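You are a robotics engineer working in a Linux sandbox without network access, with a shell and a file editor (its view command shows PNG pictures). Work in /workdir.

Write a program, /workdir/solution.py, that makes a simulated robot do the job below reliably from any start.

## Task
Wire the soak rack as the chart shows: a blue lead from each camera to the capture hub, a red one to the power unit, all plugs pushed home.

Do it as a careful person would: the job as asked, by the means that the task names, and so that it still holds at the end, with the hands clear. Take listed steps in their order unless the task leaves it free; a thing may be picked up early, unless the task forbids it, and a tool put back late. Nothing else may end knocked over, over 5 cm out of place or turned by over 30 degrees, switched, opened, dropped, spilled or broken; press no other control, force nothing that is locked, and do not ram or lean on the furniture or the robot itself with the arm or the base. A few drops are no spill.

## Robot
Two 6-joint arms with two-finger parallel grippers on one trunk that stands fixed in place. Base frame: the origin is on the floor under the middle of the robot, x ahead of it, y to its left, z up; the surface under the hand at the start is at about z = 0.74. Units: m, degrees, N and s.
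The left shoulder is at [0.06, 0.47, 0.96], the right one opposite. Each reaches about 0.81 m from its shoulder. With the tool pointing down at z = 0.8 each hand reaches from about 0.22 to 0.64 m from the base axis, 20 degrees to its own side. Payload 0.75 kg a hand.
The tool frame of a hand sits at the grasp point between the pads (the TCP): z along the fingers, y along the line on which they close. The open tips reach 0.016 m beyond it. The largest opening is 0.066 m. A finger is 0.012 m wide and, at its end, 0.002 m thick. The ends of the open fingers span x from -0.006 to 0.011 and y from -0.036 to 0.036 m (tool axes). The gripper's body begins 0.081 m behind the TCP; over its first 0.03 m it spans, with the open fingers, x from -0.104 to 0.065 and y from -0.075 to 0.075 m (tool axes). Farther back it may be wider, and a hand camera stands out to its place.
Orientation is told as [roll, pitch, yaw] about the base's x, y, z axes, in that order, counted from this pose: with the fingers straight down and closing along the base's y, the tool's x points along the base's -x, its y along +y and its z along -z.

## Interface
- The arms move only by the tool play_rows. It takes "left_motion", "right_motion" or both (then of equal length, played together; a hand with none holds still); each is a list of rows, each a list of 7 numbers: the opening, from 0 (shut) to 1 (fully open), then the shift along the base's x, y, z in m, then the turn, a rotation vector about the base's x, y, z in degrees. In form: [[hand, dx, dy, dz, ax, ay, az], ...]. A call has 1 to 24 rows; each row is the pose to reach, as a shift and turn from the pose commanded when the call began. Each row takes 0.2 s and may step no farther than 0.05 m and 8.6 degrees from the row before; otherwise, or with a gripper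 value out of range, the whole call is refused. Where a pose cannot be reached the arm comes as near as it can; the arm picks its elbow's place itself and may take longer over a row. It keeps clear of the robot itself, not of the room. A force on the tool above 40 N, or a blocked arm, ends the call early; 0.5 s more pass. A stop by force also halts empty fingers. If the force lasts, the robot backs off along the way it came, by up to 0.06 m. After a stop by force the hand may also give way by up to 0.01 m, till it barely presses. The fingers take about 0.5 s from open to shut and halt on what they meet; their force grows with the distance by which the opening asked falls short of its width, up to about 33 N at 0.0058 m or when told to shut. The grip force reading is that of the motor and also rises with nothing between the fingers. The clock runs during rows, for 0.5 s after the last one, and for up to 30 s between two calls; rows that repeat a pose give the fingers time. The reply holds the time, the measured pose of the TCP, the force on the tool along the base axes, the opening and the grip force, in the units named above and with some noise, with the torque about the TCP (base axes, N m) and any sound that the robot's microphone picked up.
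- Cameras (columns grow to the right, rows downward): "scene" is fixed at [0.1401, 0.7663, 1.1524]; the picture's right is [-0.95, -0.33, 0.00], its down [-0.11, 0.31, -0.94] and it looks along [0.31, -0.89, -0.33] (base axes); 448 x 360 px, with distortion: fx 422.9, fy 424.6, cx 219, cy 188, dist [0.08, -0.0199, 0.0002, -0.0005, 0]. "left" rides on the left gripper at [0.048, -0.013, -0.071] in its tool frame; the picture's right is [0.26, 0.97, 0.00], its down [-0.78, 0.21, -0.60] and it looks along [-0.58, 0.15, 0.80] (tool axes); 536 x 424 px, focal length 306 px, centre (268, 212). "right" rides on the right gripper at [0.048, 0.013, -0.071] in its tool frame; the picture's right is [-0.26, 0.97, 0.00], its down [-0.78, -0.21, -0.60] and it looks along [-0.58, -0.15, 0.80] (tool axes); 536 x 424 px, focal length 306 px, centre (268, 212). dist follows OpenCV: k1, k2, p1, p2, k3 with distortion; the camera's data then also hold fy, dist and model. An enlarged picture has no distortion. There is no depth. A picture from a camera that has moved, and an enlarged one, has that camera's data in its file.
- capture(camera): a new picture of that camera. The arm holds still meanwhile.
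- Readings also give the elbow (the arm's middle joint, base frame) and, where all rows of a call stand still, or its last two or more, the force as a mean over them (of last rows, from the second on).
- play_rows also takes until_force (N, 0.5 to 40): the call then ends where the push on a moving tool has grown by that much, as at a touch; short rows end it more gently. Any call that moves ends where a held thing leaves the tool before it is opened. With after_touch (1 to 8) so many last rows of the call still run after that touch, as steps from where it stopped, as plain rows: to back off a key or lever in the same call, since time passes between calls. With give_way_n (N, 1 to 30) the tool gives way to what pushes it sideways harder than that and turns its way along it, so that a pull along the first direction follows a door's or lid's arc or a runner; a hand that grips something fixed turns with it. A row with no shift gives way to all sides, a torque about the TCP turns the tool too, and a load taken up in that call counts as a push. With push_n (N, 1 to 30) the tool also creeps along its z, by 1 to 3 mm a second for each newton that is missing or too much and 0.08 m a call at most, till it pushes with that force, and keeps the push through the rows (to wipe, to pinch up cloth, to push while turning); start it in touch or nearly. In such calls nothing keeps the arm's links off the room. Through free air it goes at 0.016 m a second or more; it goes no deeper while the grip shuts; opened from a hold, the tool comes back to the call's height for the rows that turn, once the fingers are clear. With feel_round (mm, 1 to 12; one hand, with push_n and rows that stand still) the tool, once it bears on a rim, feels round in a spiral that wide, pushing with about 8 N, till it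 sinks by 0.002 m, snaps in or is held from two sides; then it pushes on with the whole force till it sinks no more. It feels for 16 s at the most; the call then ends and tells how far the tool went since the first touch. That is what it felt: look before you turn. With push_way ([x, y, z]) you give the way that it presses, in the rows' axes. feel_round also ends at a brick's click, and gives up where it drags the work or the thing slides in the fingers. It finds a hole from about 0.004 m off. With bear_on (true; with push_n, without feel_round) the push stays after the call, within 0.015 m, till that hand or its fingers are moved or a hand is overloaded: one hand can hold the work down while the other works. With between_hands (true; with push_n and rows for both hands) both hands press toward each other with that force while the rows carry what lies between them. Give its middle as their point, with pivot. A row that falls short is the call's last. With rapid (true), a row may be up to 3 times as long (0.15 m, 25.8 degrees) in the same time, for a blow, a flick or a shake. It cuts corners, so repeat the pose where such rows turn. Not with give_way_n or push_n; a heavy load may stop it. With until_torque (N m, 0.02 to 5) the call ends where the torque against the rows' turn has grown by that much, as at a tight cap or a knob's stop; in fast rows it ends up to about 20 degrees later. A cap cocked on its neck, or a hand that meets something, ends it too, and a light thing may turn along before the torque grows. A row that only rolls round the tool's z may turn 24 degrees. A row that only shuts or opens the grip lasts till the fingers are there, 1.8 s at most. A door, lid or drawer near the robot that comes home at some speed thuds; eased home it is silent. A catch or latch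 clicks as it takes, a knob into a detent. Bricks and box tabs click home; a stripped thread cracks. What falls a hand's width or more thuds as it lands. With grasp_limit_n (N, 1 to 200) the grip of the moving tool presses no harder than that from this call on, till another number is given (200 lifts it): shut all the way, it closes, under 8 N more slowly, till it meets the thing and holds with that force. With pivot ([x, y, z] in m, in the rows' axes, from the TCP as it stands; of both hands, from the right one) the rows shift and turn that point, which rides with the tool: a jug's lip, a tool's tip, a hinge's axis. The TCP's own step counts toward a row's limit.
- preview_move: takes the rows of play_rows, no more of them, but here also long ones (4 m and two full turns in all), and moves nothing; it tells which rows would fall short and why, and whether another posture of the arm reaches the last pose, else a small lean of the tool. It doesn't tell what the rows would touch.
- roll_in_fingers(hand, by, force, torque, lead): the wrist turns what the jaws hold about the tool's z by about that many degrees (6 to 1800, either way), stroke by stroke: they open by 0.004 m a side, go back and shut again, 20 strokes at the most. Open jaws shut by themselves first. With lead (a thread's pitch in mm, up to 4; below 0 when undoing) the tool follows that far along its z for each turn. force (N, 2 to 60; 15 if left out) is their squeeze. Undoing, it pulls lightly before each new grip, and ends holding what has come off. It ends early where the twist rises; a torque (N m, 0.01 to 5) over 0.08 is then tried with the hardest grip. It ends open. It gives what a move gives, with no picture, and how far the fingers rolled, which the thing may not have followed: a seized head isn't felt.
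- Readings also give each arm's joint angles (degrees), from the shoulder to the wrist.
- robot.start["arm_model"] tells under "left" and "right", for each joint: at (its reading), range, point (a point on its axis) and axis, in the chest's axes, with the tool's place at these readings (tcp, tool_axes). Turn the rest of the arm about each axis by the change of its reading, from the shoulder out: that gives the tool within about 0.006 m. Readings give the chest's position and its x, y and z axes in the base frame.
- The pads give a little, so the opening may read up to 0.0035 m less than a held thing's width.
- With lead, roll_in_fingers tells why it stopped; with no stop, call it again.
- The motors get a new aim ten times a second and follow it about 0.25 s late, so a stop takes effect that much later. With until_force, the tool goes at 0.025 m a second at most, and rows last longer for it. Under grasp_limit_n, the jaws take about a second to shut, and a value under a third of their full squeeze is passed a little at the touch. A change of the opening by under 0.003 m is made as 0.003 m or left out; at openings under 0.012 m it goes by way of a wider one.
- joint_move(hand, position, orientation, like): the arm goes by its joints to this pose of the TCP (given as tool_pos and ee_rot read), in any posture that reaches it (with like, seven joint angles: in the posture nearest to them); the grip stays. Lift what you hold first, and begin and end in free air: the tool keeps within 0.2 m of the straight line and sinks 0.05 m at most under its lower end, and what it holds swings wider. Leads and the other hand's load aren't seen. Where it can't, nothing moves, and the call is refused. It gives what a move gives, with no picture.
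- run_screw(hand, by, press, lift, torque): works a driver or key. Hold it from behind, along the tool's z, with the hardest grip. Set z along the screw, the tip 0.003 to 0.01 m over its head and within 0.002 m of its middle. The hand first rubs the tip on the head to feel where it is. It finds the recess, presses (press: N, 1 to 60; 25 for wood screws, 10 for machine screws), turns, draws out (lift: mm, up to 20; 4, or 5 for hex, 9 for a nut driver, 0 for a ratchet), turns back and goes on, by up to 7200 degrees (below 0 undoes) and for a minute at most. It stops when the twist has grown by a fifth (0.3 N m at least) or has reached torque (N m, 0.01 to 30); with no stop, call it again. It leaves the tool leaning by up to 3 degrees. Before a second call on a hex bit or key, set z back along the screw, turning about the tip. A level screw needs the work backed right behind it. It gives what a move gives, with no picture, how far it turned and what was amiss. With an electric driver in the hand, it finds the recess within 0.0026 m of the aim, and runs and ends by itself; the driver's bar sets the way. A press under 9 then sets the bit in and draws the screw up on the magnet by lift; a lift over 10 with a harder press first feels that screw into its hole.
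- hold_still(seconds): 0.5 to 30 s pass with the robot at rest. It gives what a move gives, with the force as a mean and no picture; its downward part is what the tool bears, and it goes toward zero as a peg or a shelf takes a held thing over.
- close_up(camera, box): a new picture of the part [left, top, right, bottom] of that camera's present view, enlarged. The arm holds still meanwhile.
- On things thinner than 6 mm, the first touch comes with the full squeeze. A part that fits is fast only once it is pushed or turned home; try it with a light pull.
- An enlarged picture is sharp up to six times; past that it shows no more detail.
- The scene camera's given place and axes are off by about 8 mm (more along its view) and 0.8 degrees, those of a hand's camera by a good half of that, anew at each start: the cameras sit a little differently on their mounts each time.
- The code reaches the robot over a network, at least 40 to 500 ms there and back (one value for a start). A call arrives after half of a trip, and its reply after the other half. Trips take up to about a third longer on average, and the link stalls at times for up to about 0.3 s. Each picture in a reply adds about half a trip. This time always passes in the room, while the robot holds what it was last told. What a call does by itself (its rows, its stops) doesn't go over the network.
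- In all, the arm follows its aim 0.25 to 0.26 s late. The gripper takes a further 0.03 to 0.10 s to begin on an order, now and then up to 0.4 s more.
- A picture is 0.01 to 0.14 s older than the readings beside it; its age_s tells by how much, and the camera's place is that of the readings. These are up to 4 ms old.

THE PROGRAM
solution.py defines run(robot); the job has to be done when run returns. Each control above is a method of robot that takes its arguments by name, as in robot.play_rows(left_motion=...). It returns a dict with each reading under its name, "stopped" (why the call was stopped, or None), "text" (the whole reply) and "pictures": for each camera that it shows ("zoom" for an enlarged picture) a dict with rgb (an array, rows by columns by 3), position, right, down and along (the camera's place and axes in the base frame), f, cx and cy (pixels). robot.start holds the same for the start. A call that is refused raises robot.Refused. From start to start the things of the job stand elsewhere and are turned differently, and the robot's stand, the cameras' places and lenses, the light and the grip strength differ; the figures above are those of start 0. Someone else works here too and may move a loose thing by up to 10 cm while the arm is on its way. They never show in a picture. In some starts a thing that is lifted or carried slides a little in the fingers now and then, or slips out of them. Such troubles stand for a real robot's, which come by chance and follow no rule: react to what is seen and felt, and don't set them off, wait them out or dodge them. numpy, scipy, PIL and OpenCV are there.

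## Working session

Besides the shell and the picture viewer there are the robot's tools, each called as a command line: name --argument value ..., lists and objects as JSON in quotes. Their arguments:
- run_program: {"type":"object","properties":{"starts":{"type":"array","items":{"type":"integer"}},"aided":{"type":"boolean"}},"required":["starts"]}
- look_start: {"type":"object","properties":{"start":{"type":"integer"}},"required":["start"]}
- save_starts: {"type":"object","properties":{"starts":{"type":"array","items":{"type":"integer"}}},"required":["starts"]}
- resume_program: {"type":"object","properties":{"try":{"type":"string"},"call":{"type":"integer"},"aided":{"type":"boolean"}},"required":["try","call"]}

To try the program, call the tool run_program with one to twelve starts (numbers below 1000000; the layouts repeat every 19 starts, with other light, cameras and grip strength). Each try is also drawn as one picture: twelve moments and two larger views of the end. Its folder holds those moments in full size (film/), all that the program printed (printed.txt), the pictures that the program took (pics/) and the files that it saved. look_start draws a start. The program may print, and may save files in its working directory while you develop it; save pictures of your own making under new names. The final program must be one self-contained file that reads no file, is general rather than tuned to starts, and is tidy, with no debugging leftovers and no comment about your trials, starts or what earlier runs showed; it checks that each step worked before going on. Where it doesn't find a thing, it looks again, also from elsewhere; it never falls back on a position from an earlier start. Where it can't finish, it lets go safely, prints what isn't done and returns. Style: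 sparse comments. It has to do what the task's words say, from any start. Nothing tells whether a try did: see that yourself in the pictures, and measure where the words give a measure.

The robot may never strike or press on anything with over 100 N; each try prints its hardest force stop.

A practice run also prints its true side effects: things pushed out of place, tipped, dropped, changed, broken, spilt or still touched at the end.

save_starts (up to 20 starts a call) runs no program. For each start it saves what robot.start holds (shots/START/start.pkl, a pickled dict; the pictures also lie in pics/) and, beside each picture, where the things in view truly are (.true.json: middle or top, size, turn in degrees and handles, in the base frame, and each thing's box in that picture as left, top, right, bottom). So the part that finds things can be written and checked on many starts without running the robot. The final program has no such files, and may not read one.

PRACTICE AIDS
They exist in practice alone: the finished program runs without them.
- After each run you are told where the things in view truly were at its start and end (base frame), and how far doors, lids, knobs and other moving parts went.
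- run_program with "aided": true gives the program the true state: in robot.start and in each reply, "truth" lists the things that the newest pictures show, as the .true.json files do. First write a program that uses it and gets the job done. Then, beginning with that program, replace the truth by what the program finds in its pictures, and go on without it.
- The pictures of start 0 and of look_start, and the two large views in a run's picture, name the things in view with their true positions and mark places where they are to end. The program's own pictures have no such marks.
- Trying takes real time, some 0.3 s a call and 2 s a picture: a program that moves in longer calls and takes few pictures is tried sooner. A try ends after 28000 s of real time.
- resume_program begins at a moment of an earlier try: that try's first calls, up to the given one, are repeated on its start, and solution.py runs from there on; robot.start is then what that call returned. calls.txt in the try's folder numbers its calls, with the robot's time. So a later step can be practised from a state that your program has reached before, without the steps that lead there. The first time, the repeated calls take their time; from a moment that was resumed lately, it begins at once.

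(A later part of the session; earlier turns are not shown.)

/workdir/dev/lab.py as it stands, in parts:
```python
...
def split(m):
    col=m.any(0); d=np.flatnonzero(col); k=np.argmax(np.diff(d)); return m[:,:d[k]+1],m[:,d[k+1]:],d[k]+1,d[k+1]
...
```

View /workdir/v/a.png

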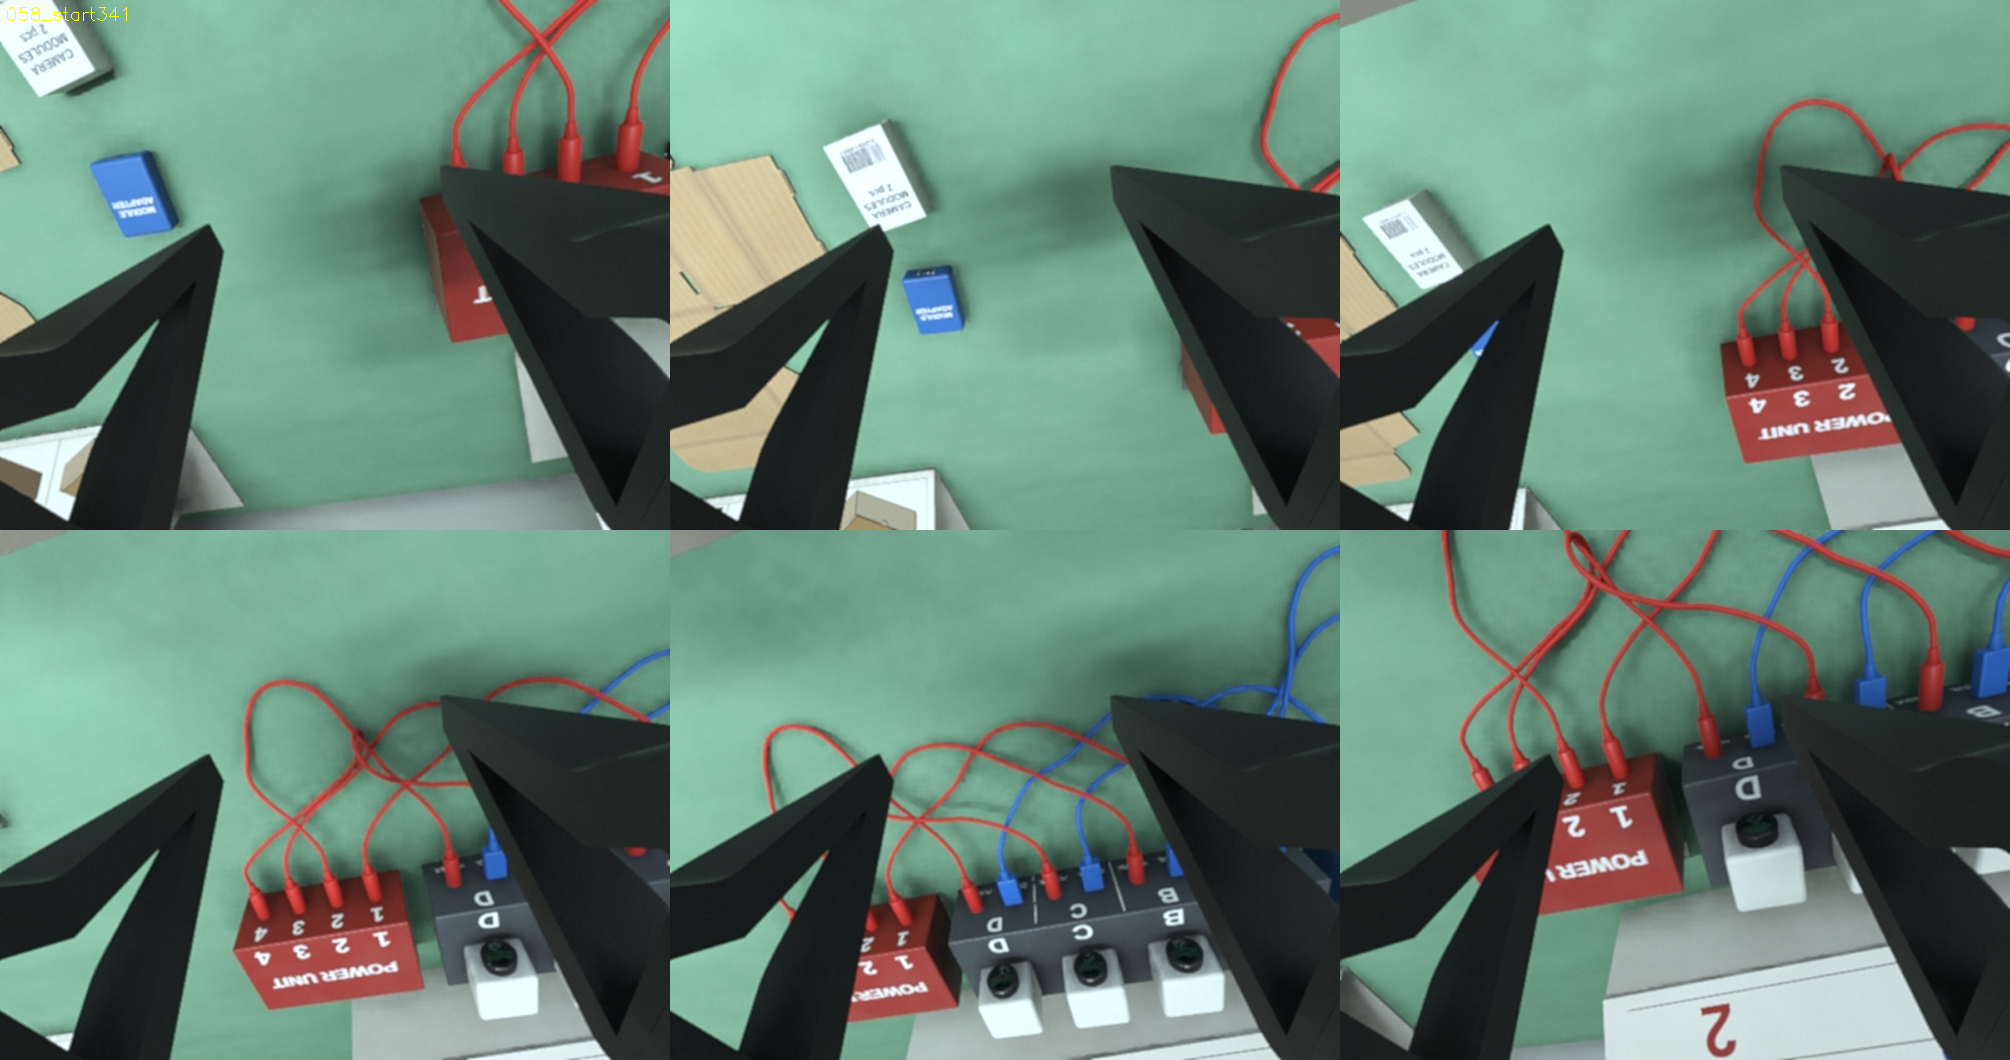

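View /workdir/v/b.png

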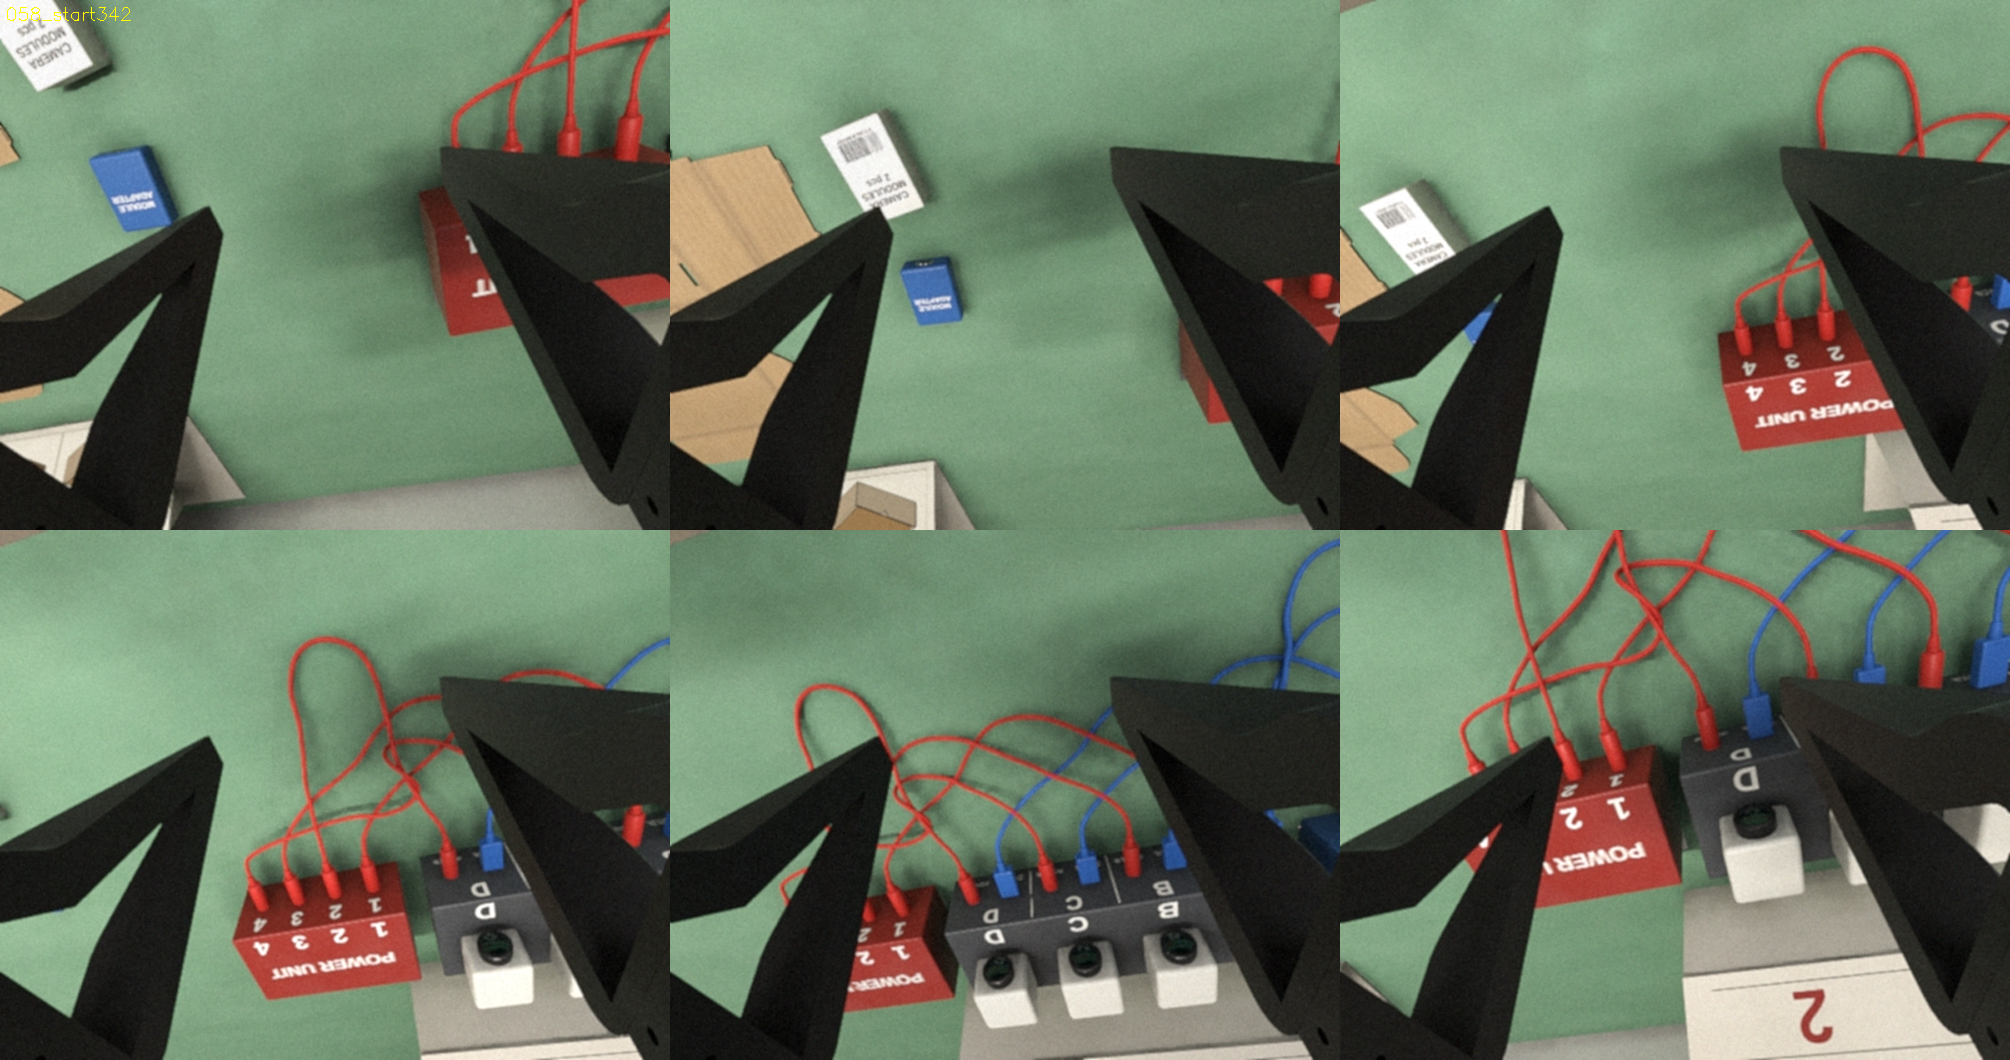

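```bash
cd /workdir/dev; python3 - <<'E'
import glob,os,cv2,numpy as np
rows=[]
for run,boxes in (('058_start341',((3,(185,110,395,300)),(5,(70,0,390,200)))),('058_start342',((3,(185,80,395,300)),(5,(70,0,390,200))))):
    F=sorted(glob.glob(f'/workdir/runs/{run}/pics/*_right.png'),key=lambda f:int(os.path.basename(f).split('_')[0]))[-6:]
    ims=[]
    for k,(a,b,c,d) in boxes:
        im=cv2.imread(F[k])[b:d,a:c]; s=680/im.shape[0]
        im=cv2.resize(im,None,fx=s,fy=s,interpolation=cv2.INTER_CUBIC); ims.append(im[:680])
    row=np.hstack(ims); row=np.pad(row,((0,0),(0,1900-row.shape[1]),(0,0))); rows.append(row)
cv2.imwrite('/workdir/v/a.png',np.vstack(rows))
E
```

```text
(no output)
```

View /workdir/v/a.png

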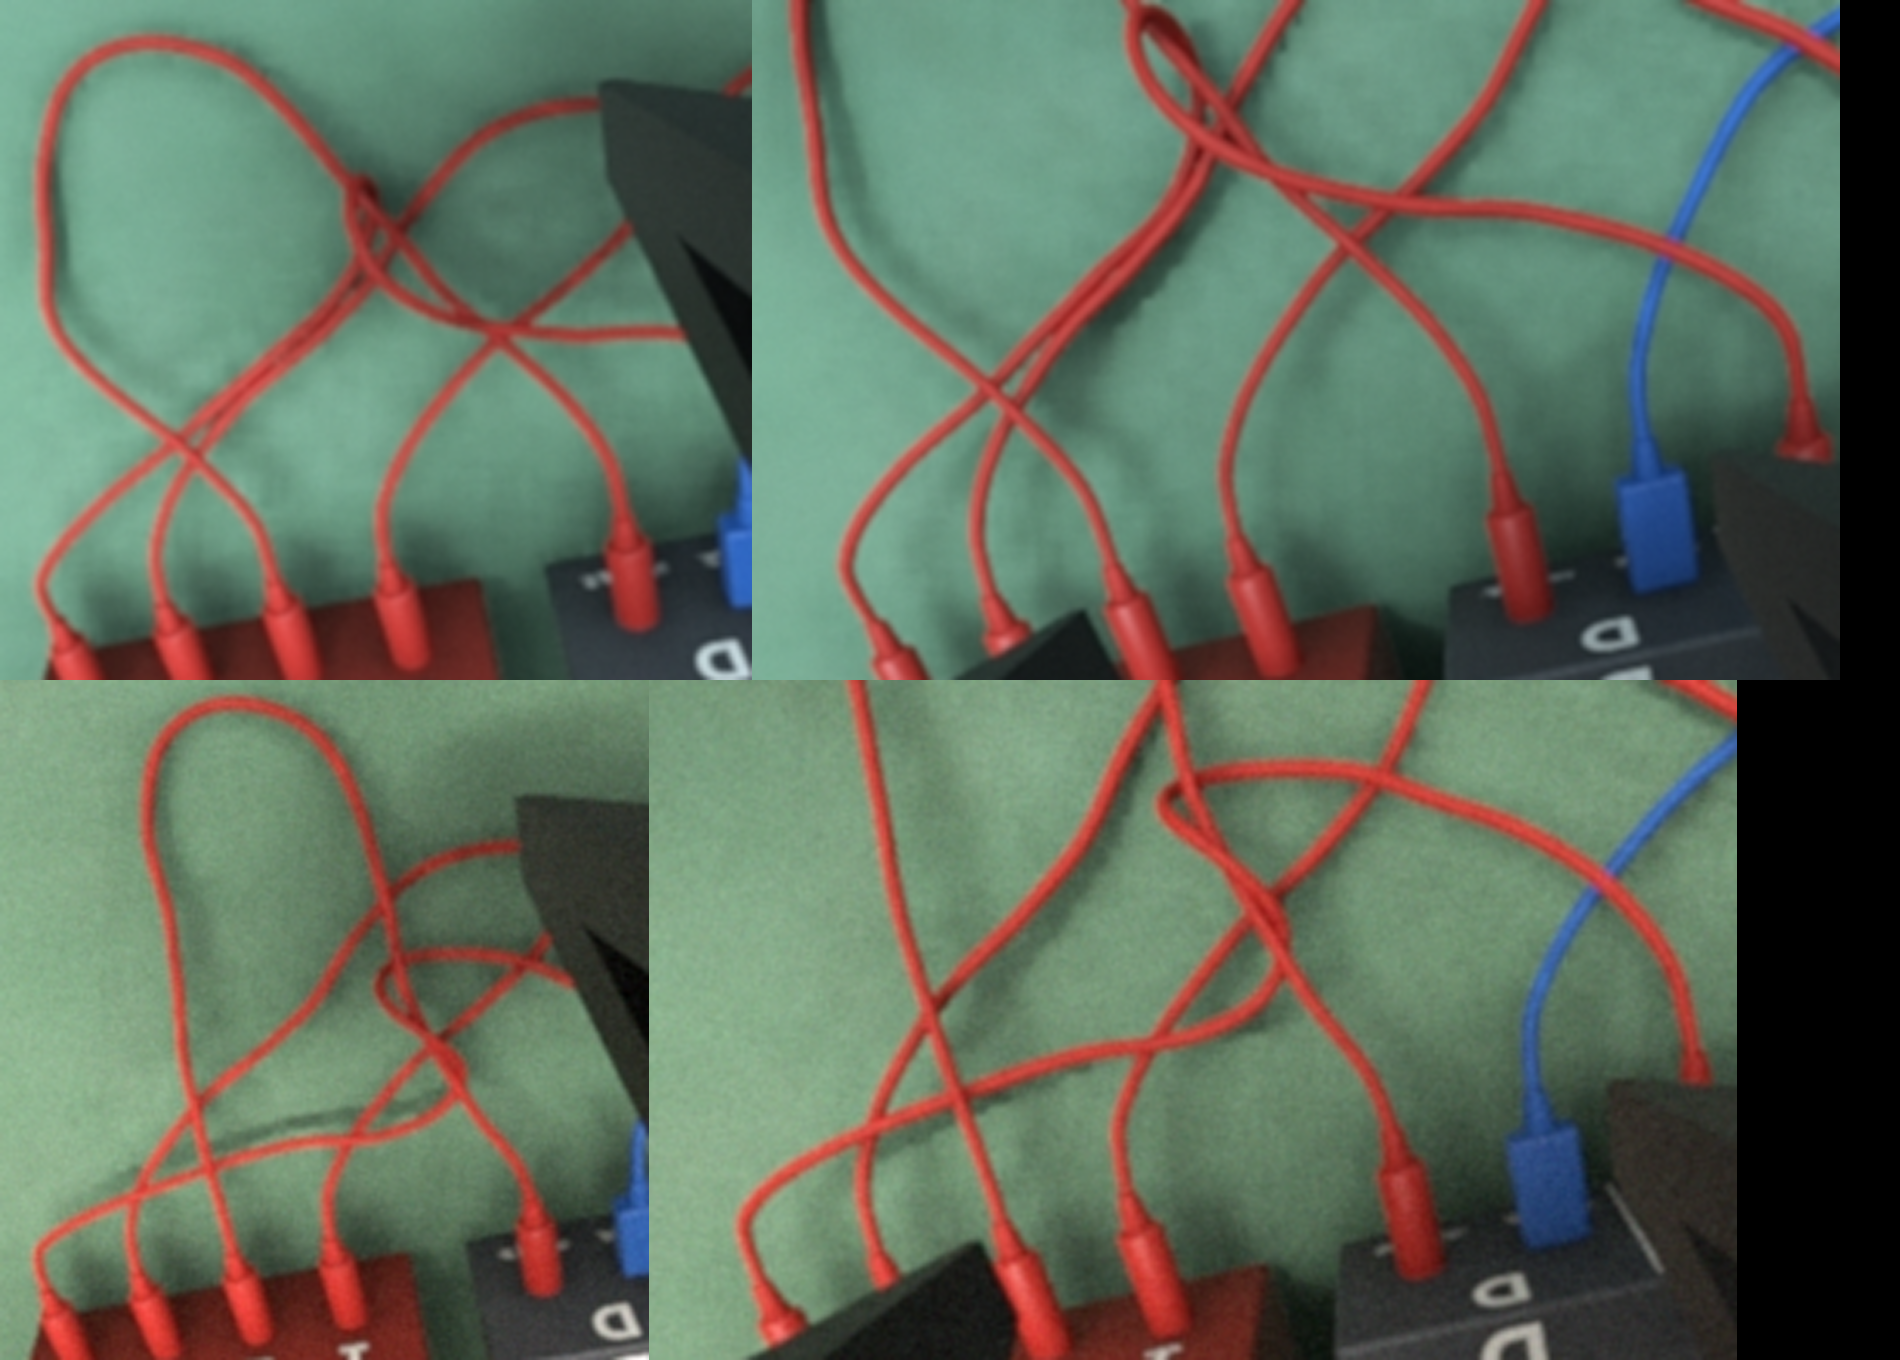

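```bash
cd /workdir/runs; for r in 058_*; do echo "$r: $(grep -ci 'stop' $r/calls.txt) stop lines"; done; head -5 058_start340/calls.txt | cut -c1-300; grep -in -B2 -A2 'stop' 058_start340/calls.txt | cut -c1-260 | head -60; ls 058_start340
```

```text
058_start332: 0 stop lines
058_start333: 0 stop lines
058_start334: 0 stop lines
058_start335: 0 stop lines
058_start336: 0 stop lines
058_start337: 0 stop lines
058_start338: 0 stop lines
058_start339: 0 stop lines
058_start340: 0 stop lines
058_start341: 0 stop lines
058_start342: 0 stop lines
058_start343: 0 stop lines
1 3.5 s play_rows
2 4.3 s joint_move
3 7.8 s play_rows
4 8.6 s joint_move
5 12.1 s play_rows
calls.txt
film
film.png
pics
printed.txt
solution.py
```

```bash
cd /workdir; sed -n 18,470p solution.py | cut -c1-170
```

```text
# Geometry

def rot(vector):
    return cv2.Rodrigues(np.asarray(vector, float))[0]


def rotvec(matrix):
    return cv2.Rodrigues(np.ascontiguousarray(matrix[:3, :3]))[0].ravel()


def pose(turn=None, place=(0, 0, 0)):
    out = np.eye(4)
    if turn is not None:
        out[:3, :3] = turn
    out[:3, 3] = place
    return out


def euler(roll, pitch, yaw):
    r, p, y = np.radians([roll, pitch, yaw])
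    return rot([0, 0, y]) @ rot([0, p, 0]) @ rot([r, 0, 0])


def angles(R):
    """Roll, pitch and yaw."""
    return np.degrees(np.arctan2([R[2, 1], -R[2, 0], R[1, 0]], [R[2, 2], np.hypot(*R[:2, 0]), R[0, 0]]))


def inverse(T):
    return pose(T[:3, :3].T, -T[:3, :3].T @ T[:3, 3])


def apply(T, points):
    return np.asarray(points, float) @ T[:3, :3].T + T[:3, 3]


def twist(goal, now):
    """Shift and turn that take one pose to another."""
    return np.r_[goal[:3, 3] - now[:3, 3], rotvec(goal[:3, :3] @ now[:3, :3].T)]


def moved(T, step):
    turn = rot(step[3:]) @ T[:3, :3] if len(step) > 3 else T[:3, :3]
    return pose(turn, T[:3, 3] + step[:3])


def heading(T):
    return angles(T)[2]


def wrap(degrees):
    return (degrees + 180) % 360 - 180


norm = np.linalg.norm
DOWN = np.diag([-1.0, 1, -1])


def tint(rgb, colour):
    """Positive on things of that colour, near zero on grey ones, negative on the mat."""
    own, green = rgb[..., 2 if colour == "blue" else 0], rgb[..., 1]
    return (own - green) / (own + green + 6)


class View:
    """A picture with the pose of its camera."""

    def __init__(self, picture, T):
        self.rgb = picture["rgb"]
        self.f = picture["f"]
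        self.centre = np.array([picture["cx"], picture["cy"]]) - 0.5
        self.size = np.array(self.rgb.shape[1::-1])
        self.smooth = cv2.GaussianBlur(self.rgb.astype(np.float32), (0, 0), 0.7)
        self.T = T

    def local(self, points):
        return (np.asarray(points, float) - self.T[:3, 3]) @ self.T[:3, :3]

    def project(self, points):
        c = self.local(points)
        return c[..., :2] / np.maximum(c[..., 2:], 1e-3) * self.f + self.centre

    def slopes(self, points):
        """Change of the points' pixels as the points move."""
        c = self.local(points)
        d = np.zeros((len(c), 2, 3))
        d[:, 0, 0] = d[:, 1, 1] = 1
        d[:, :, 2] = -c[:, :2] / c[:, 2:]
        return (self.f / c[:, 2])[:, None, None] * d @ self.T[:3, :3].T

    def flatten(self, image, origin, across, down, size):
        """The image as it lies on a plane, whose pixel steps are across and down."""
        K = np.array([[self.f, 0, self.centre[0]], [0, self.f, self.centre[1]], [0, 0, 1]])
        H = K @ self.T[:3, :3].T @ np.c_[across, down, np.asarray(origin) - self.T[:3, 3]]
        return cv2.warpPerspective(image, H, size, flags=cv2.INTER_LINEAR | cv2.WARP_INVERSE_MAP)


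def camera_pose(picture):
    axes = np.c_[picture["right"], picture["down"], picture["along"]]
    return pose(rot(rotvec(axes)), picture["position"])


def sample(image, pixels):
    pixels = np.asarray(pixels, np.float32)
    return cv2.remap(image, pixels[..., 0], pixels[..., 1], cv2.INTER_LINEAR,
                     borderMode=cv2.BORDER_REPLICATE)


# The bench and its labels

SOCKET_Z = 0.0323
BOX_TOP = SOCKET_Z + 0.0344
BOX_Y = {"blue": 0.240, "red": -0.240}
PORT_PITCH = 0.034
BAY_PITCH = 0.070
CAMERAS = "ABCD"
BOXES = np.array([[[0, -0.32, 0], [0.09, 0.32, BOX_TOP]], [[0.015, -0.135, 0], [0.09, 0.135, 0.112]]])

GLYPH_HEIGHT = 32
GLYPH_WIDTHS = {"1": 22, "2": 22, "3": 22, "4": 25, "A": 31, "B": 29, "C": 30, "D": 29,
                "DATA": 114, "POWER": 163, "CAPTURE": 210, "HUB": 94, "UNIT": 92}
GLYPH_BITS = (
    "eNqNlj3O3DYQhkegEbkwzAsESx/hA9JsESyv5HRbCCKDFClzBPsmUZ3mu0CAsEsZIhUNMJy8Q1Jeaf/gBR7sH8n5"
    "e2dEtZAZgfZkjEBkTmAGE+AHLwcI/z9j9OS0H9h4xdaP7LwGhgtZzuQ+JXImUTFpyDapZPKYTDHRMgfjeAHeWIZP"
    "Bf4lMkMgSzQsox8izk3GY6NX2XlVnB9KJnJ5XGxqmDSGStbByrmOvxRXuGKzyya5NEYbifQCPJEFztPAnhTQwPyD"
    "KF498Qgrox+T9iaO3sILhz1M+o9HOSJCBiq6v5PquZH/WNKLj4yPiBIpQeDyEQnAx0/E2RAHi8WGMkA6iCMohhz/"
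    "LsWBm/UIVJDT+qWdq7jZqfYUP3ld8vWcrCvIZUAuw+w4FugAuawgnzgquIQ8tpyaWN2BcVSfg2Z4D3OIL9ugs9TM"
    "ERVobUbtrJAa5pr+/0nWyh7Zixpks0A0i4IeVFReLYMfPHzKj2ItYrzbqnq5ZS4N+Ab/RF+wY5PN2Jrgf9StTovE"
    "hWKQxPkjkiy5uIf4vTI9QOISIPBioWsTRrGV9MbeIPZcaRnZv74DB4AjlCwAWDgiVOhC9umuK8cnBHkgtwDqyOcE"
    "yqmu0U1G0D7HekYN0oIRDOUIf89E7wHdY+pIHTo3OZme7FsRG/uYWGIqtVdc1dQmJksuoC8g9xlgziAmgF7ZxeR6"
    "TEONqfchlZ6/95hM6Z6/85jnPERKD5g6swJjJPdbxOmhI+0p4wSR3JSOmuJbnyx62ydRJ5lv0EQWbUwN0Ys93/bH"
    "Tkuu68hG9MhGt6rpqMqD1PLVhapfYZG6CQFkyV0grjpqmqp1MJd6oBY4V2wEW/dgFRxysVPPSrUGw3qO4q4l1d+t"
    "nFPkf6xbWk1Da8jY/Dpepexl02+847+Sx3CaVDidN0zy27hsOWxov6nGmfzpY9PD4aZUzH9udH1Bc5LaT3fIlURJ"
    "ZXxnYZkVBzdyrLOQf8VY+qUYHgo0MiMjJ0jpHelYp1Sfn1UbZjtDF3U9Q+uMSRvyRRNXs1NhdiqZnUljfo6LCjI/"
    "N6G+odZ/h1Yn3eqkeg+iqGo3V9Brufed9F/Y959pjzlfxSD9q7Z6Gkrr832+P8CHdX7wbU/maUiYE53hlrnjkHv3"
    "Kv3YetIAjZ4c4U7t/v6avoH5wTyrM0J8erL33HV87Pr90PQkz6sAIkjbmbnJy6lzfcey/XdZI4+2lfqsArHjLfPN"
    "2Hlp9utd7oYfvpRZ5lmnzredrkXL5aJltWr5tQiGfwa+6hnLDkOuWtr3kv1L/Cz37M+4s6Fnd8x7ao/vufTwNPiq"
    "+7fQ8JHefe8e2Km8/l3aFfDb+KjDm23deaNPW+t2d1ZJnZd7dW61rnc112v6DCe6+MlrsZk7qSM6Ci/Ht3RnbhX3"
    "BJl/Z9zxVqYHSF0wm0HE/S83vcndD+h6n17vf6Nvc4EXvhNzy5Paxu2u4l+/8/r83+xPndhzWvv6Qbxfr36d7Prk"
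    "sfWZvGAURTybcrvimDoYQvuhrdxqdHtWi+PGbu73z3szq9h/P9/cdeZ+AbmGh1rTa52t9sWGh5OU+zn/AwV3U0Q=")


def load_stencils():
    bits = np.unpackbits(np.frombuffer(zlib.decompress(base64.b64decode(GLYPH_BITS)), np.uint8))
    sheet = bits.reshape(-1, GLYPH_HEIGHT).T
    cuts = np.cumsum(list(GLYPH_WIDTHS.values()))[:-1]
    shapes = dict(zip(GLYPH_WIDTHS, np.split(sheet, cuts, axis=1)))
    shapes["slot"] = np.pad(np.zeros((26, 61)), 3, constant_values=1)
    shapes["jack"] = np.abs(np.hypot(*(np.mgrid[:32, :32] - 15.5)) - 14.4) < 1.6
    return {name: np.pad(shape.astype(np.float32), 7) for name, shape in shapes.items()}


def port_y(colour, number):
    return BOX_Y[colour] + (2.5 - number) * PORT_PITCH


def bay_y(camera, colour=None):
    side = {"blue": 0.5, "red": -0.5, None: 0}[colour]
    return (1.5 - CAMERAS.index(camera)) * BAY_PITCH + side * PORT_PITCH


def list_labels():
    """Each label's stencil name, its centre, and its steps for one stencil pixel."""
    labels = []

    def front(name, y, above, height):
        e = height / GLYPH_HEIGHT
        labels.append((name, *np.array([[0, y, SOCKET_Z + above], [0, -e, 0], [0, 0, -e]])))

    def top(name, y, x, height):
        e = height / GLYPH_HEIGHT
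        labels.append((name, *np.array([[x, y, BOX_TOP], [0, -e, 0], [-e, 0, 0]])))

    for colour, shape, height in (("blue", "slot", 0.0071), ("red", "jack", 0.0079)):
        for number, aside in zip(range(1, 5), (-0.0002, 0.0002, 0.0002, 0.0001)):
            y = port_y(colour, number)
            front(str(number), y + aside, 0.0211, 0.0134)
            top(str(number), y + aside, 0.0143, 0.0163)
            front(shape, y, 0, height)
        for camera in CAMERAS:
            front(shape, bay_y(camera, colour), 0, height)
    for camera in CAMERAS:
        front(camera, bay_y(camera), 0.0231, 0.0133)
        top(camera, bay_y(camera), 0.0124, 0.0163)
        front("DATA", bay_y(camera, "blue"), -0.01685, 0.0059)
        front("POWER", bay_y(camera, "red"), -0.01685, 0.0046)
    top("CAPTURE", BOX_Y["blue"] + 0.0190, 0.0504, 0.0113)
    top("HUB", BOX_Y["blue"] - 0.0396, 0.0504, 0.0113)
    top("POWER", BOX_Y["red"] + 0.0230, 0.0505, 0.0130)
    top("UNIT", BOX_Y["red"] - 0.0350, 0.0505, 0.0133)
    return labels


STENCILS = load_stencils()
LABELS = list_labels()


def label_scores(view, white, label, reach):
    """How well a label matches at each shift from where it is expected."""
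    name, centre, across, down = label
    stencil = STENCILS[name]
    h, w = stencil.shape
    frame = np.array([[0, 0], [w, 0], [w, h], [0, h]]) - 0.5
    corners = centre + np.outer(frame[:, 0] - (w - 1) / 2, across)
    corners += np.outer(frame[:, 1] - (h - 1) / 2, down)
    if view.local(corners)[:, 2].min() < 0.02:
        return None
    px = view.project(corners)
    lo, hi = np.floor(px.min(0)).astype(int), np.ceil(px.max(0)).astype(int) + 1
    a, b = np.maximum(lo - reach, 0), np.minimum(hi + reach, view.size)
    area = cv2.contourArea(px.astype(np.float32), True)
    if (b - a < hi - lo + 2).any() or area < 7 * norm(np.diff(px[:3], axis=0), axis=1).max():
        return None
    fine = 3 if area < 6000 else 1
    H = cv2.getPerspectiveTransform(frame.astype(np.float32),
                                    ((px - lo + 0.5) * fine - 0.5).astype(np.float32))
    size = tuple(int(v) for v in hi - lo)
    both = cv2.warpPerspective(np.dstack([stencil, np.ones_like(stencil)]), H,
                               (size[0] * fine, size[1] * fine))
    both = cv2.resize(both, size, interpolation=cv2.INTER_AREA)
    scores = cv2.matchTemplate(white[a[1]:b[1], a[0]:b[0]],
                               cv2.GaussianBlur(both[..., 0], (0, 0), 0.7), cv2.TM_CCOEFF_NORMED,
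                               mask=(both[..., 1] > 0.5).astype(np.float32))
    scores[~(np.abs(scores) < 1.001)] = 0
    out = np.zeros((2 * reach + 1,) * 2, np.float32)
    x, y = a - lo + reach
    out[y:y + scores.shape[0], x:x + scores.shape[1]] = scores
    return out


def peak(scores):
    """Place of the best score from the middle, to a fraction of a pixel, and that score."""
    y, x = np.unravel_index(np.argmax(scores), scores.shape)
    n = np.pad(scores, 1)[y:y + 3, x:x + 3].astype(float)
    slope = np.array([n[1, 2] - n[1, 0], n[2, 1] - n[0, 1]]) / 2
    mixed = (n[2, 2] + n[0, 0] - n[0, 2] - n[2, 0]) / 4
    bend = np.array([[n[1, 2] + n[1, 0] - 2 * n[1, 1], mixed],
                     [mixed, n[2, 1] + n[0, 1] - 2 * n[1, 1]]])
    if (n == 0).any() or np.linalg.det(bend) < 1e-9:
        return np.zeros(2), 0
    step = np.clip(np.linalg.solve(bend, slope), -1, 1)
    return np.array([x, y]) - step - (len(scores) - 1) / 2, n[1, 1]


def fit_camera(view, points, pixels, expected, spread):
    """Moves the view's camera to fit; returns the errors and the fit's normal equations."""
    prior = np.linalg.inv(spread)
    for soft in (20, 8, 3, 1.5, 1, 1, 1):
        slopes = view.slopes(points)
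        J = -np.concatenate([slopes, np.cross((points - view.T[:3, 3])[:, None], slopes)], 2)
        error = pixels - view.project(points)
        weight = 1 / (1 + (norm(error, axis=1) / soft) ** 2) / 0.35 ** 2
        info = np.einsum("n,nia,nib->ab", weight, J, J)
        pull = np.einsum("n,nia,ni->a", weight, J, error)
        step = np.linalg.solve(info + prior, pull + prior @ twist(expected, view.T))
        view.T = moved(view.T, step)
    return norm(error, axis=1), info, pull - info @ step


def find_labels(view, spread):
    """Corrects the view's camera pose, known within the covariance spread, on the labels."""
    expected = view.T
    white = cv2.GaussianBlur(view.rgb.min(2).astype(np.float32), (0, 0), 0.5)
    distance = max(0.08, norm(view.T[[0, 2], 3] - [0, SOCKET_Z]))
    doubt = np.sqrt(np.diag(spread))
    reach = int(np.clip(2.5 * view.f * np.hypot(doubt[:3].max() / distance, doubt[3:].max()), 8, 60))
    if reach > 16:
        maps = [(label, label_scores(view, white, label, reach)) for label in LABELS
                if label[0] not in ("slot", "jack")]
        maps = [(label, m) for label, m in maps if m is not None]
        if len(maps) < 3:
            return 0, None, None
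        votes = sum(cv2.dilate(np.clip(m - 0.5, 0, 1) ** 2, np.ones((17, 17))) for _, m in maps)
        y, x = np.unravel_index(np.argmax(cv2.GaussianBlur(votes, (0, 0), 3)), votes.shape)
        window = np.zeros_like(votes)
        window[max(0, y - 12):y + 13, max(0, x - 12):x + 13] = 1
        hits = [(label[1], *peak(m * window)) for label, m in maps]
        hits = [(point, view.project(point) + shift) for point, shift, s in hits if s > 0.68]
        if len(hits) < 3:
            return 0, None, None
        fit_camera(view, *map(np.array, zip(*hits)), expected, spread)
    for near in (min(reach, 12), 4):
        hits = []
        for label in LABELS:
            scores = label_scores(view, white, label, near)
            shift, score = (None, 0) if scores is None else peak(scores)
            if score > (0.66 if label[0] in ("slot", "jack") else 0.8):
                hits.append((label[1], view.project(label[1]) + shift))
        if not hits:
            view.T = expected
            return 0, None, None
        errors, info, pull = fit_camera(view, *map(np.array, zip(*hits)), expected, spread)
    return int((errors < 1.5).sum()), info, pull


# Arm model

JOINTS = [0, 1, 3, 4, 5, 6]
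# Unknowns: joint offsets, camera mount, the bench's pose, sag of the joints, link lengths.
PRIOR = np.r_[0.025, 0.012, 0.012, 0.06, 0.03, 0.06, [0.005] * 3, [0.008] * 3,
              0.04, 0.04, 0.01, 0.004, 0.004, 0.03, 0.002, 0.002, 0.01, 0.002, 0.002]
PLAY = np.radians([0.05, 0.05, 0.07, 0.12, 0.12, 0.12])


def read_pose(reply, side):
    return pose(euler(*reply[f"{side}_ee_rot"]) @ DOWN, reply[f"{side}_tool_pos"])


class Model:
    """Kinematics of one arm, as read and as it truly stands in the bench frame."""

    def __init__(self, start, side):
        data = start["arm_model"][side]
        self.at = np.radians(data["at"])[JOINTS]
        self.limits = np.radians(data["range"])[JOINTS]
        self.axes = np.array(data["axis"])[JOINTS]
        self.axes /= norm(self.axes, axis=1, keepdims=True)
        self.points = np.array(data["point"])[JOINTS] + start["chest position"]
        self.tool = pose(rot(rotvec(np.array(data["tool_axes"]).T)),
                         np.add(data["tcp"], start["chest position"]))
        self.mount = inverse(read_pose(start, side)) @ camera_pose(start["pictures"][side])
        self.bench = np.eye(4)
        self.unknowns = np.zeros(len(PRIOR))
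        self.spread = np.diag(PRIOR ** 2)
        self.play = np.zeros(6)
        self.sightings = []

    def chain(self, q):
        """The tool's pose in the base frame, with the joints' axes and places."""
        R, t = np.eye(3), np.zeros(3)
        axes, points = np.empty((2, 6, 3))
        for k, (axis, point) in enumerate(zip(self.axes, self.points)):
            axes[k], points[k] = R @ axis, R @ point + t
            R = R @ rot(axis * (q[k] - self.at[k]))
            t = points[k] - R @ point
        return pose(R, t) @ self.tool, axes, points

    def read(self, q):
        T, axes, points = self.chain(q)
        return T, np.r_[np.cross(axes, T[:3, 3] - points).T, axes.T]

    def true(self, q):
        """The tool's pose in the bench frame and its Jacobian."""
        T, axes, points, _, _ = self.corrected(q, self.play)
        return T, np.r_[np.cross(axes, T[:3, 3] - points).T, axes.T]

    @staticmethod
    def loads(T, axes, points):
        """Gravity's torque on the shoulder, the elbow and the wrist."""
        masses = np.array([points[2], points[4], T[:3, 3]]) * [[7], [7], [4]]
        arms = np.cumsum(masses[::-1], 0)[::-1] - points[[1, 2, 4]] * [[18], [11], [4]]
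        return arms[:, 0] * axes[[1, 2, 4], 1] - arms[:, 1] * axes[[1, 2, 4], 0]

    def corrected(self, q, play):
        u = self.unknowns
        loads = self.loads(*self.chain(q))
        q = q + u[:6] + play
        q[[1, 2, 4]] += u[18:21] * loads
        T, axes, points = self.chain(q)
        B = self.base()
        points = apply(B, points)
        links = np.array([points[2] - points[1], points[4] - points[2]])
        links /= norm(links, axis=1, keepdims=True)
        return moved(B @ T, u[21:23] @ links), axes @ B[:3, :3].T, points, loads, links

    def base(self):
        return pose(rot(self.unknowns[15:18]), self.unknowns[12:15]) @ self.bench

    def wrist(self, goal):
        return apply(goal @ inverse(self.tool), self.points[4])

    def stretch(self, goal):
        """Distance from the shoulder to the wrist at a pose of the tool."""
        return norm(self.wrist(goal) - apply(self.base(), self.points[1]))

    def lens(self):
        """The camera's pose in the tool frame."""
        return moved(self.mount, self.unknowns[6:12])

    def camera(self, q, play):
        """The camera's pose, and how it moves with the unknowns and with the joints."""
        T, axes, points, loads, links = self.corrected(q, play)
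        C = T @ self.lens()
        J = np.r_[np.cross(axes, C[:3, 3] - points).T, axes.T]
        H = np.zeros((6, len(PRIOR)))
        H[:, :6] = J
        H[:3, 6:9] = H[3:, 9:12] = T[:3, :3]
        H[:, 12:18] = np.eye(6)
        H[:3, 15:18] = np.cross(np.eye(3), C[:3, 3] - self.unknowns[12:15]).T
        H[:, 18:21] = J[:, [1, 2, 4]] * loads
        H[:3, 21:23] = links.T
        return C, H, J

    def solve(self, goal, q, forward):
        """Joint angles near q for a pose, and the distance and angle left over."""
        for _ in range(25):
            T, J = forward(q)
            error = twist(goal, T) * [1, 1, 1, 0.2, 0.2, 0.2]
            J = J * np.array([1, 1, 1, 0.2, 0.2, 0.2])[:, None]
            step = np.linalg.solve(J.T @ J + 1e-5 * np.eye(6), J.T @ error)
            if norm(error) < 2e-5 or np.abs(step).max() < 1e-5:
                break
            q = q + step * min(1, 0.25 / np.abs(step).max())
            q = np.clip(q, *self.limits.T)
        return q, norm(error)

    def view(self, picture, q, learn=True):
        """The picture with its camera placed in the bench frame, and the count of labels seen."""
        q, _ = self.solve(camera_pose(picture) @ inverse(self.mount), q, self.read)
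        C, H, J = self.camera(q, np.zeros(6))
        noise = (J * PLAY ** 2) @ J.T + np.diag([2e-4] * 3 + [5e-4] * 3) ** 2
        view = View(picture, C)
        view.labels, info, pull = find_labels(view, H @ self.spread @ H.T + noise)
        if learn and view.labels >= (1 if len(self.sightings) > 3 else 6):
            soften = np.linalg.inv(np.eye(6) + info @ noise)
            self.sightings.append((q, view.T, soften @ info, soften @ pull))
            self.calibrate()
            C, _, J = self.camera(q, np.zeros(6))
            self.play = PLAY ** 2 * (J.T @ soften @ (info @ twist(view.T, C) + pull))
        elif learn:
            view.T, self.play = C, np.zeros(6)
        return view

    def calibrate(self):
        for _ in range(4 if len(self.sightings) < 8 else 1):
            normal, right = np.diag(PRIOR ** -2), -self.unknowns / PRIOR ** 2
            for q, seen, info, pull in self.sightings:
                C, H, _ = self.camera(q, np.zeros(6))
                error = twist(seen, C)
                weight = 1 / (1 + error @ info @ error / 60) if len(self.sightings) >= 8 else 1
                normal = normal + weight * H.T @ info @ H
                right = right + weight * H.T @ (info @ error + pull)
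            self.spread = np.linalg.inv(normal)
            self.unknowns = self.unknowns + self.spread @ right

    def find_bench(self, picture, q):
        """Searches a picture for the boxes, wherever they stand ahead."""
        best, found = 0, None
        for x, y in itertools.product((0.54, 0.48, 0.60), sorted(np.arange(-4, 5) * 0.05, key=abs)):
            self.bench = pose(None, [-x, -y, -0.74])
            view = self.view(picture, q, learn=False)
            if view.labels > best:
                best, found = view.labels, pose(None, [*(view.T[:3, 3] - picture["position"])[:2], -0.74])
            if best >= 16:
                break
        self.bench = found if best >= 8 else np.eye(4)
        return best >= 8


# Plugs. A plug's frame sits where the metal leaves the body, with x along the metal.

SIZES = {"blue": (0.016, 0.010, 0.0018), "red": (0.012, 0.012, 0.001)}  # width, height, edge
```

```bash
cd /workdir/runs; for r in 058_*; do echo "$r: $(grep joint_move $r/calls.txt | awk '{printf "%s(%ss) ", $1,$2}')"; done; ls 058_start340/pics | head -12; ls 058_start340/pics | wc -l; cat 058_start340/printed.txt | cut -c1-150
```

```text
058_start332: 2(4.4s) 4(9.5s) 
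058_start333: 2(3.9s) 4(8.9s) 
058_start334: 2(4.4s) 4(8.9s) 756(1374.4s) 
058_start335: 2(4.2s) 4(8.4s) 
058_start336: 2(4.9s) 4(9.4s) 664(1121.9s) 
058_start337: 2(5.4s) 4(10.1s) 
058_start338: 2(4.5s) 4(9.3s) 533(938.0s) 788(1353.1s) 805(1376.2s) 
058_start339: 2(4.3s) 4(9.2s) 
058_start340: 2(4.3s) 4(8.6s) 94(166.6s) 773(1258.1s) 1023(1637.8s) 
058_start341: 2(4.2s) 4(8.8s) 599(946.0s) 1032(1596.7s) 
058_start342: 2(4.4s) 4(9.2s) 943(1581.8s) 
058_start343: 2(4.5s) 4(9.0s) 908(1481.6s) 
000_left.json
000_left.png
000_right.json
000_right.png
000_scene.json
000_scene.png
007_left.json
007_left.png
008_left.json
008_left.png
011_left.json
011_left.png
866
Trouble with the blue plug: the left arm stopped in row 1 (left hand): the force on the tool passed its limit at 40 N (the readings are from after the
Trouble with the blue plug for camera B: it could not be made out in the fingers
Trouble with the blue plug for camera A: the left arm stopped in row 4 (left hand): the force on the tool passed its limit at 40 N (the readings are f
All the plugs are home.
```

```bash
cd /workdir/runs/058_start340; sed -n 78,100p calls.txt; echo; sed -n 755,778p calls.txt; echo; sed -n 1000,1028p calls.txt; cd /workdir/dev; python3 - <<'E'
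import glob,os,cv2,numpy as np
F=sorted(glob.glob('/workdir/runs/058_start340/pics/*.png'),key=lambda f:int(os.path.basename(f).split('_')[0]))
n=lambda f:int(os.path.basename(f).split('_')[0])
rows=[]
for c in (94,773,1023):
    before=[f for f in F if n(f)<c][-3:]; after=[f for f in F if n(f)>c][:1]
    ims=[]
    for f in before+after:
        im=cv2.resize(cv2.imread(f),(500,396)); cv2.putText(im,os.path.basename(f),(5,20),0,0.6,(0,255,255),1); ims.append(im)
    rows.append(np.hstack(ims))
cv2.imwrite('/workdir/v/a.png',np.vstack(rows))
E
```

```text
78 143.3 s play_rows
79 145.6 s play_rows
80 147.6 s play_rows
81 151.3 s play_rows
82 151.4 s capture
83 151.7 s close_up
84 154.8 s play_rows
85 154.9 s capture
86 155.2 s close_up
87 156.7 s play_rows
88 158.7 s play_rows
89 159.9 s play_rows
90 161.2 s play_rows
91 162.1 s play_rows
92 163.5 s play_rows
93 165.8 s play_rows
94 166.6 s joint_move
95 168.6 s play_rows
96 170.1 s play_rows
97 172.7 s play_rows
98 172.9 s capture
99 176.7 s play_rows
100 176.8 s capture

755 1234.9 s play_rows
756 1236.4 s play_rows
757 1236.5 s capture
758 1236.8 s close_up
759 1238.3 s play_rows
760 1239.7 s play_rows
761 1241.2 s play_rows
762 1242.4 s play_rows
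763 1243.8 s play_rows
764 1245.1 s play_rows
765 1246.5 s play_rows
766 1248.0 s play_rows
767 1249.4 s play_rows
768 1251.0 s play_rows
769 1252.3 s play_rows
770 1253.5 s play_rows
771 1255.0 s play_rows
772 1257.2 s play_rows
773 1258.1 s joint_move
774 1260.2 s play_rows
775 1260.3 s capture
776 1260.6 s close_up
777 1265.6 s play_rows
778 1268.8 s play_rows

1000 1608.9 s play_rows
1001 1610.2 s play_rows
1002 1612.4 s play_rows
1003 1613.8 s play_rows
1004 1614.0 s capture
1005 1614.3 s close_up
1006 1615.6 s play_rows
1007 1617.1 s play_rows
1008 1617.2 s capture
1009 1617.5 s close_up
1010 1619.4 s play_rows
1011 1620.8 s play_rows
1012 1622.1 s play_rows
1013 1623.5 s play_rows
1014 1624.8 s play_rows
1015 1626.0 s play_rows
1016 1627.4 s play_rows
1017 1628.9 s play_rows
1018 1630.3 s play_rows
1019 1631.5 s play_rows
1020 1632.7 s play_rows
1021 1634.1 s play_rows
1022 1637.0 s play_rows
1023 1637.8 s joint_move
1024 1638.0 s capture
1025 1642.2 s play_rows
1026 1644.4 s play_rows
1027 1645.9 s play_rows
1028 1648.1 s play_rows
```

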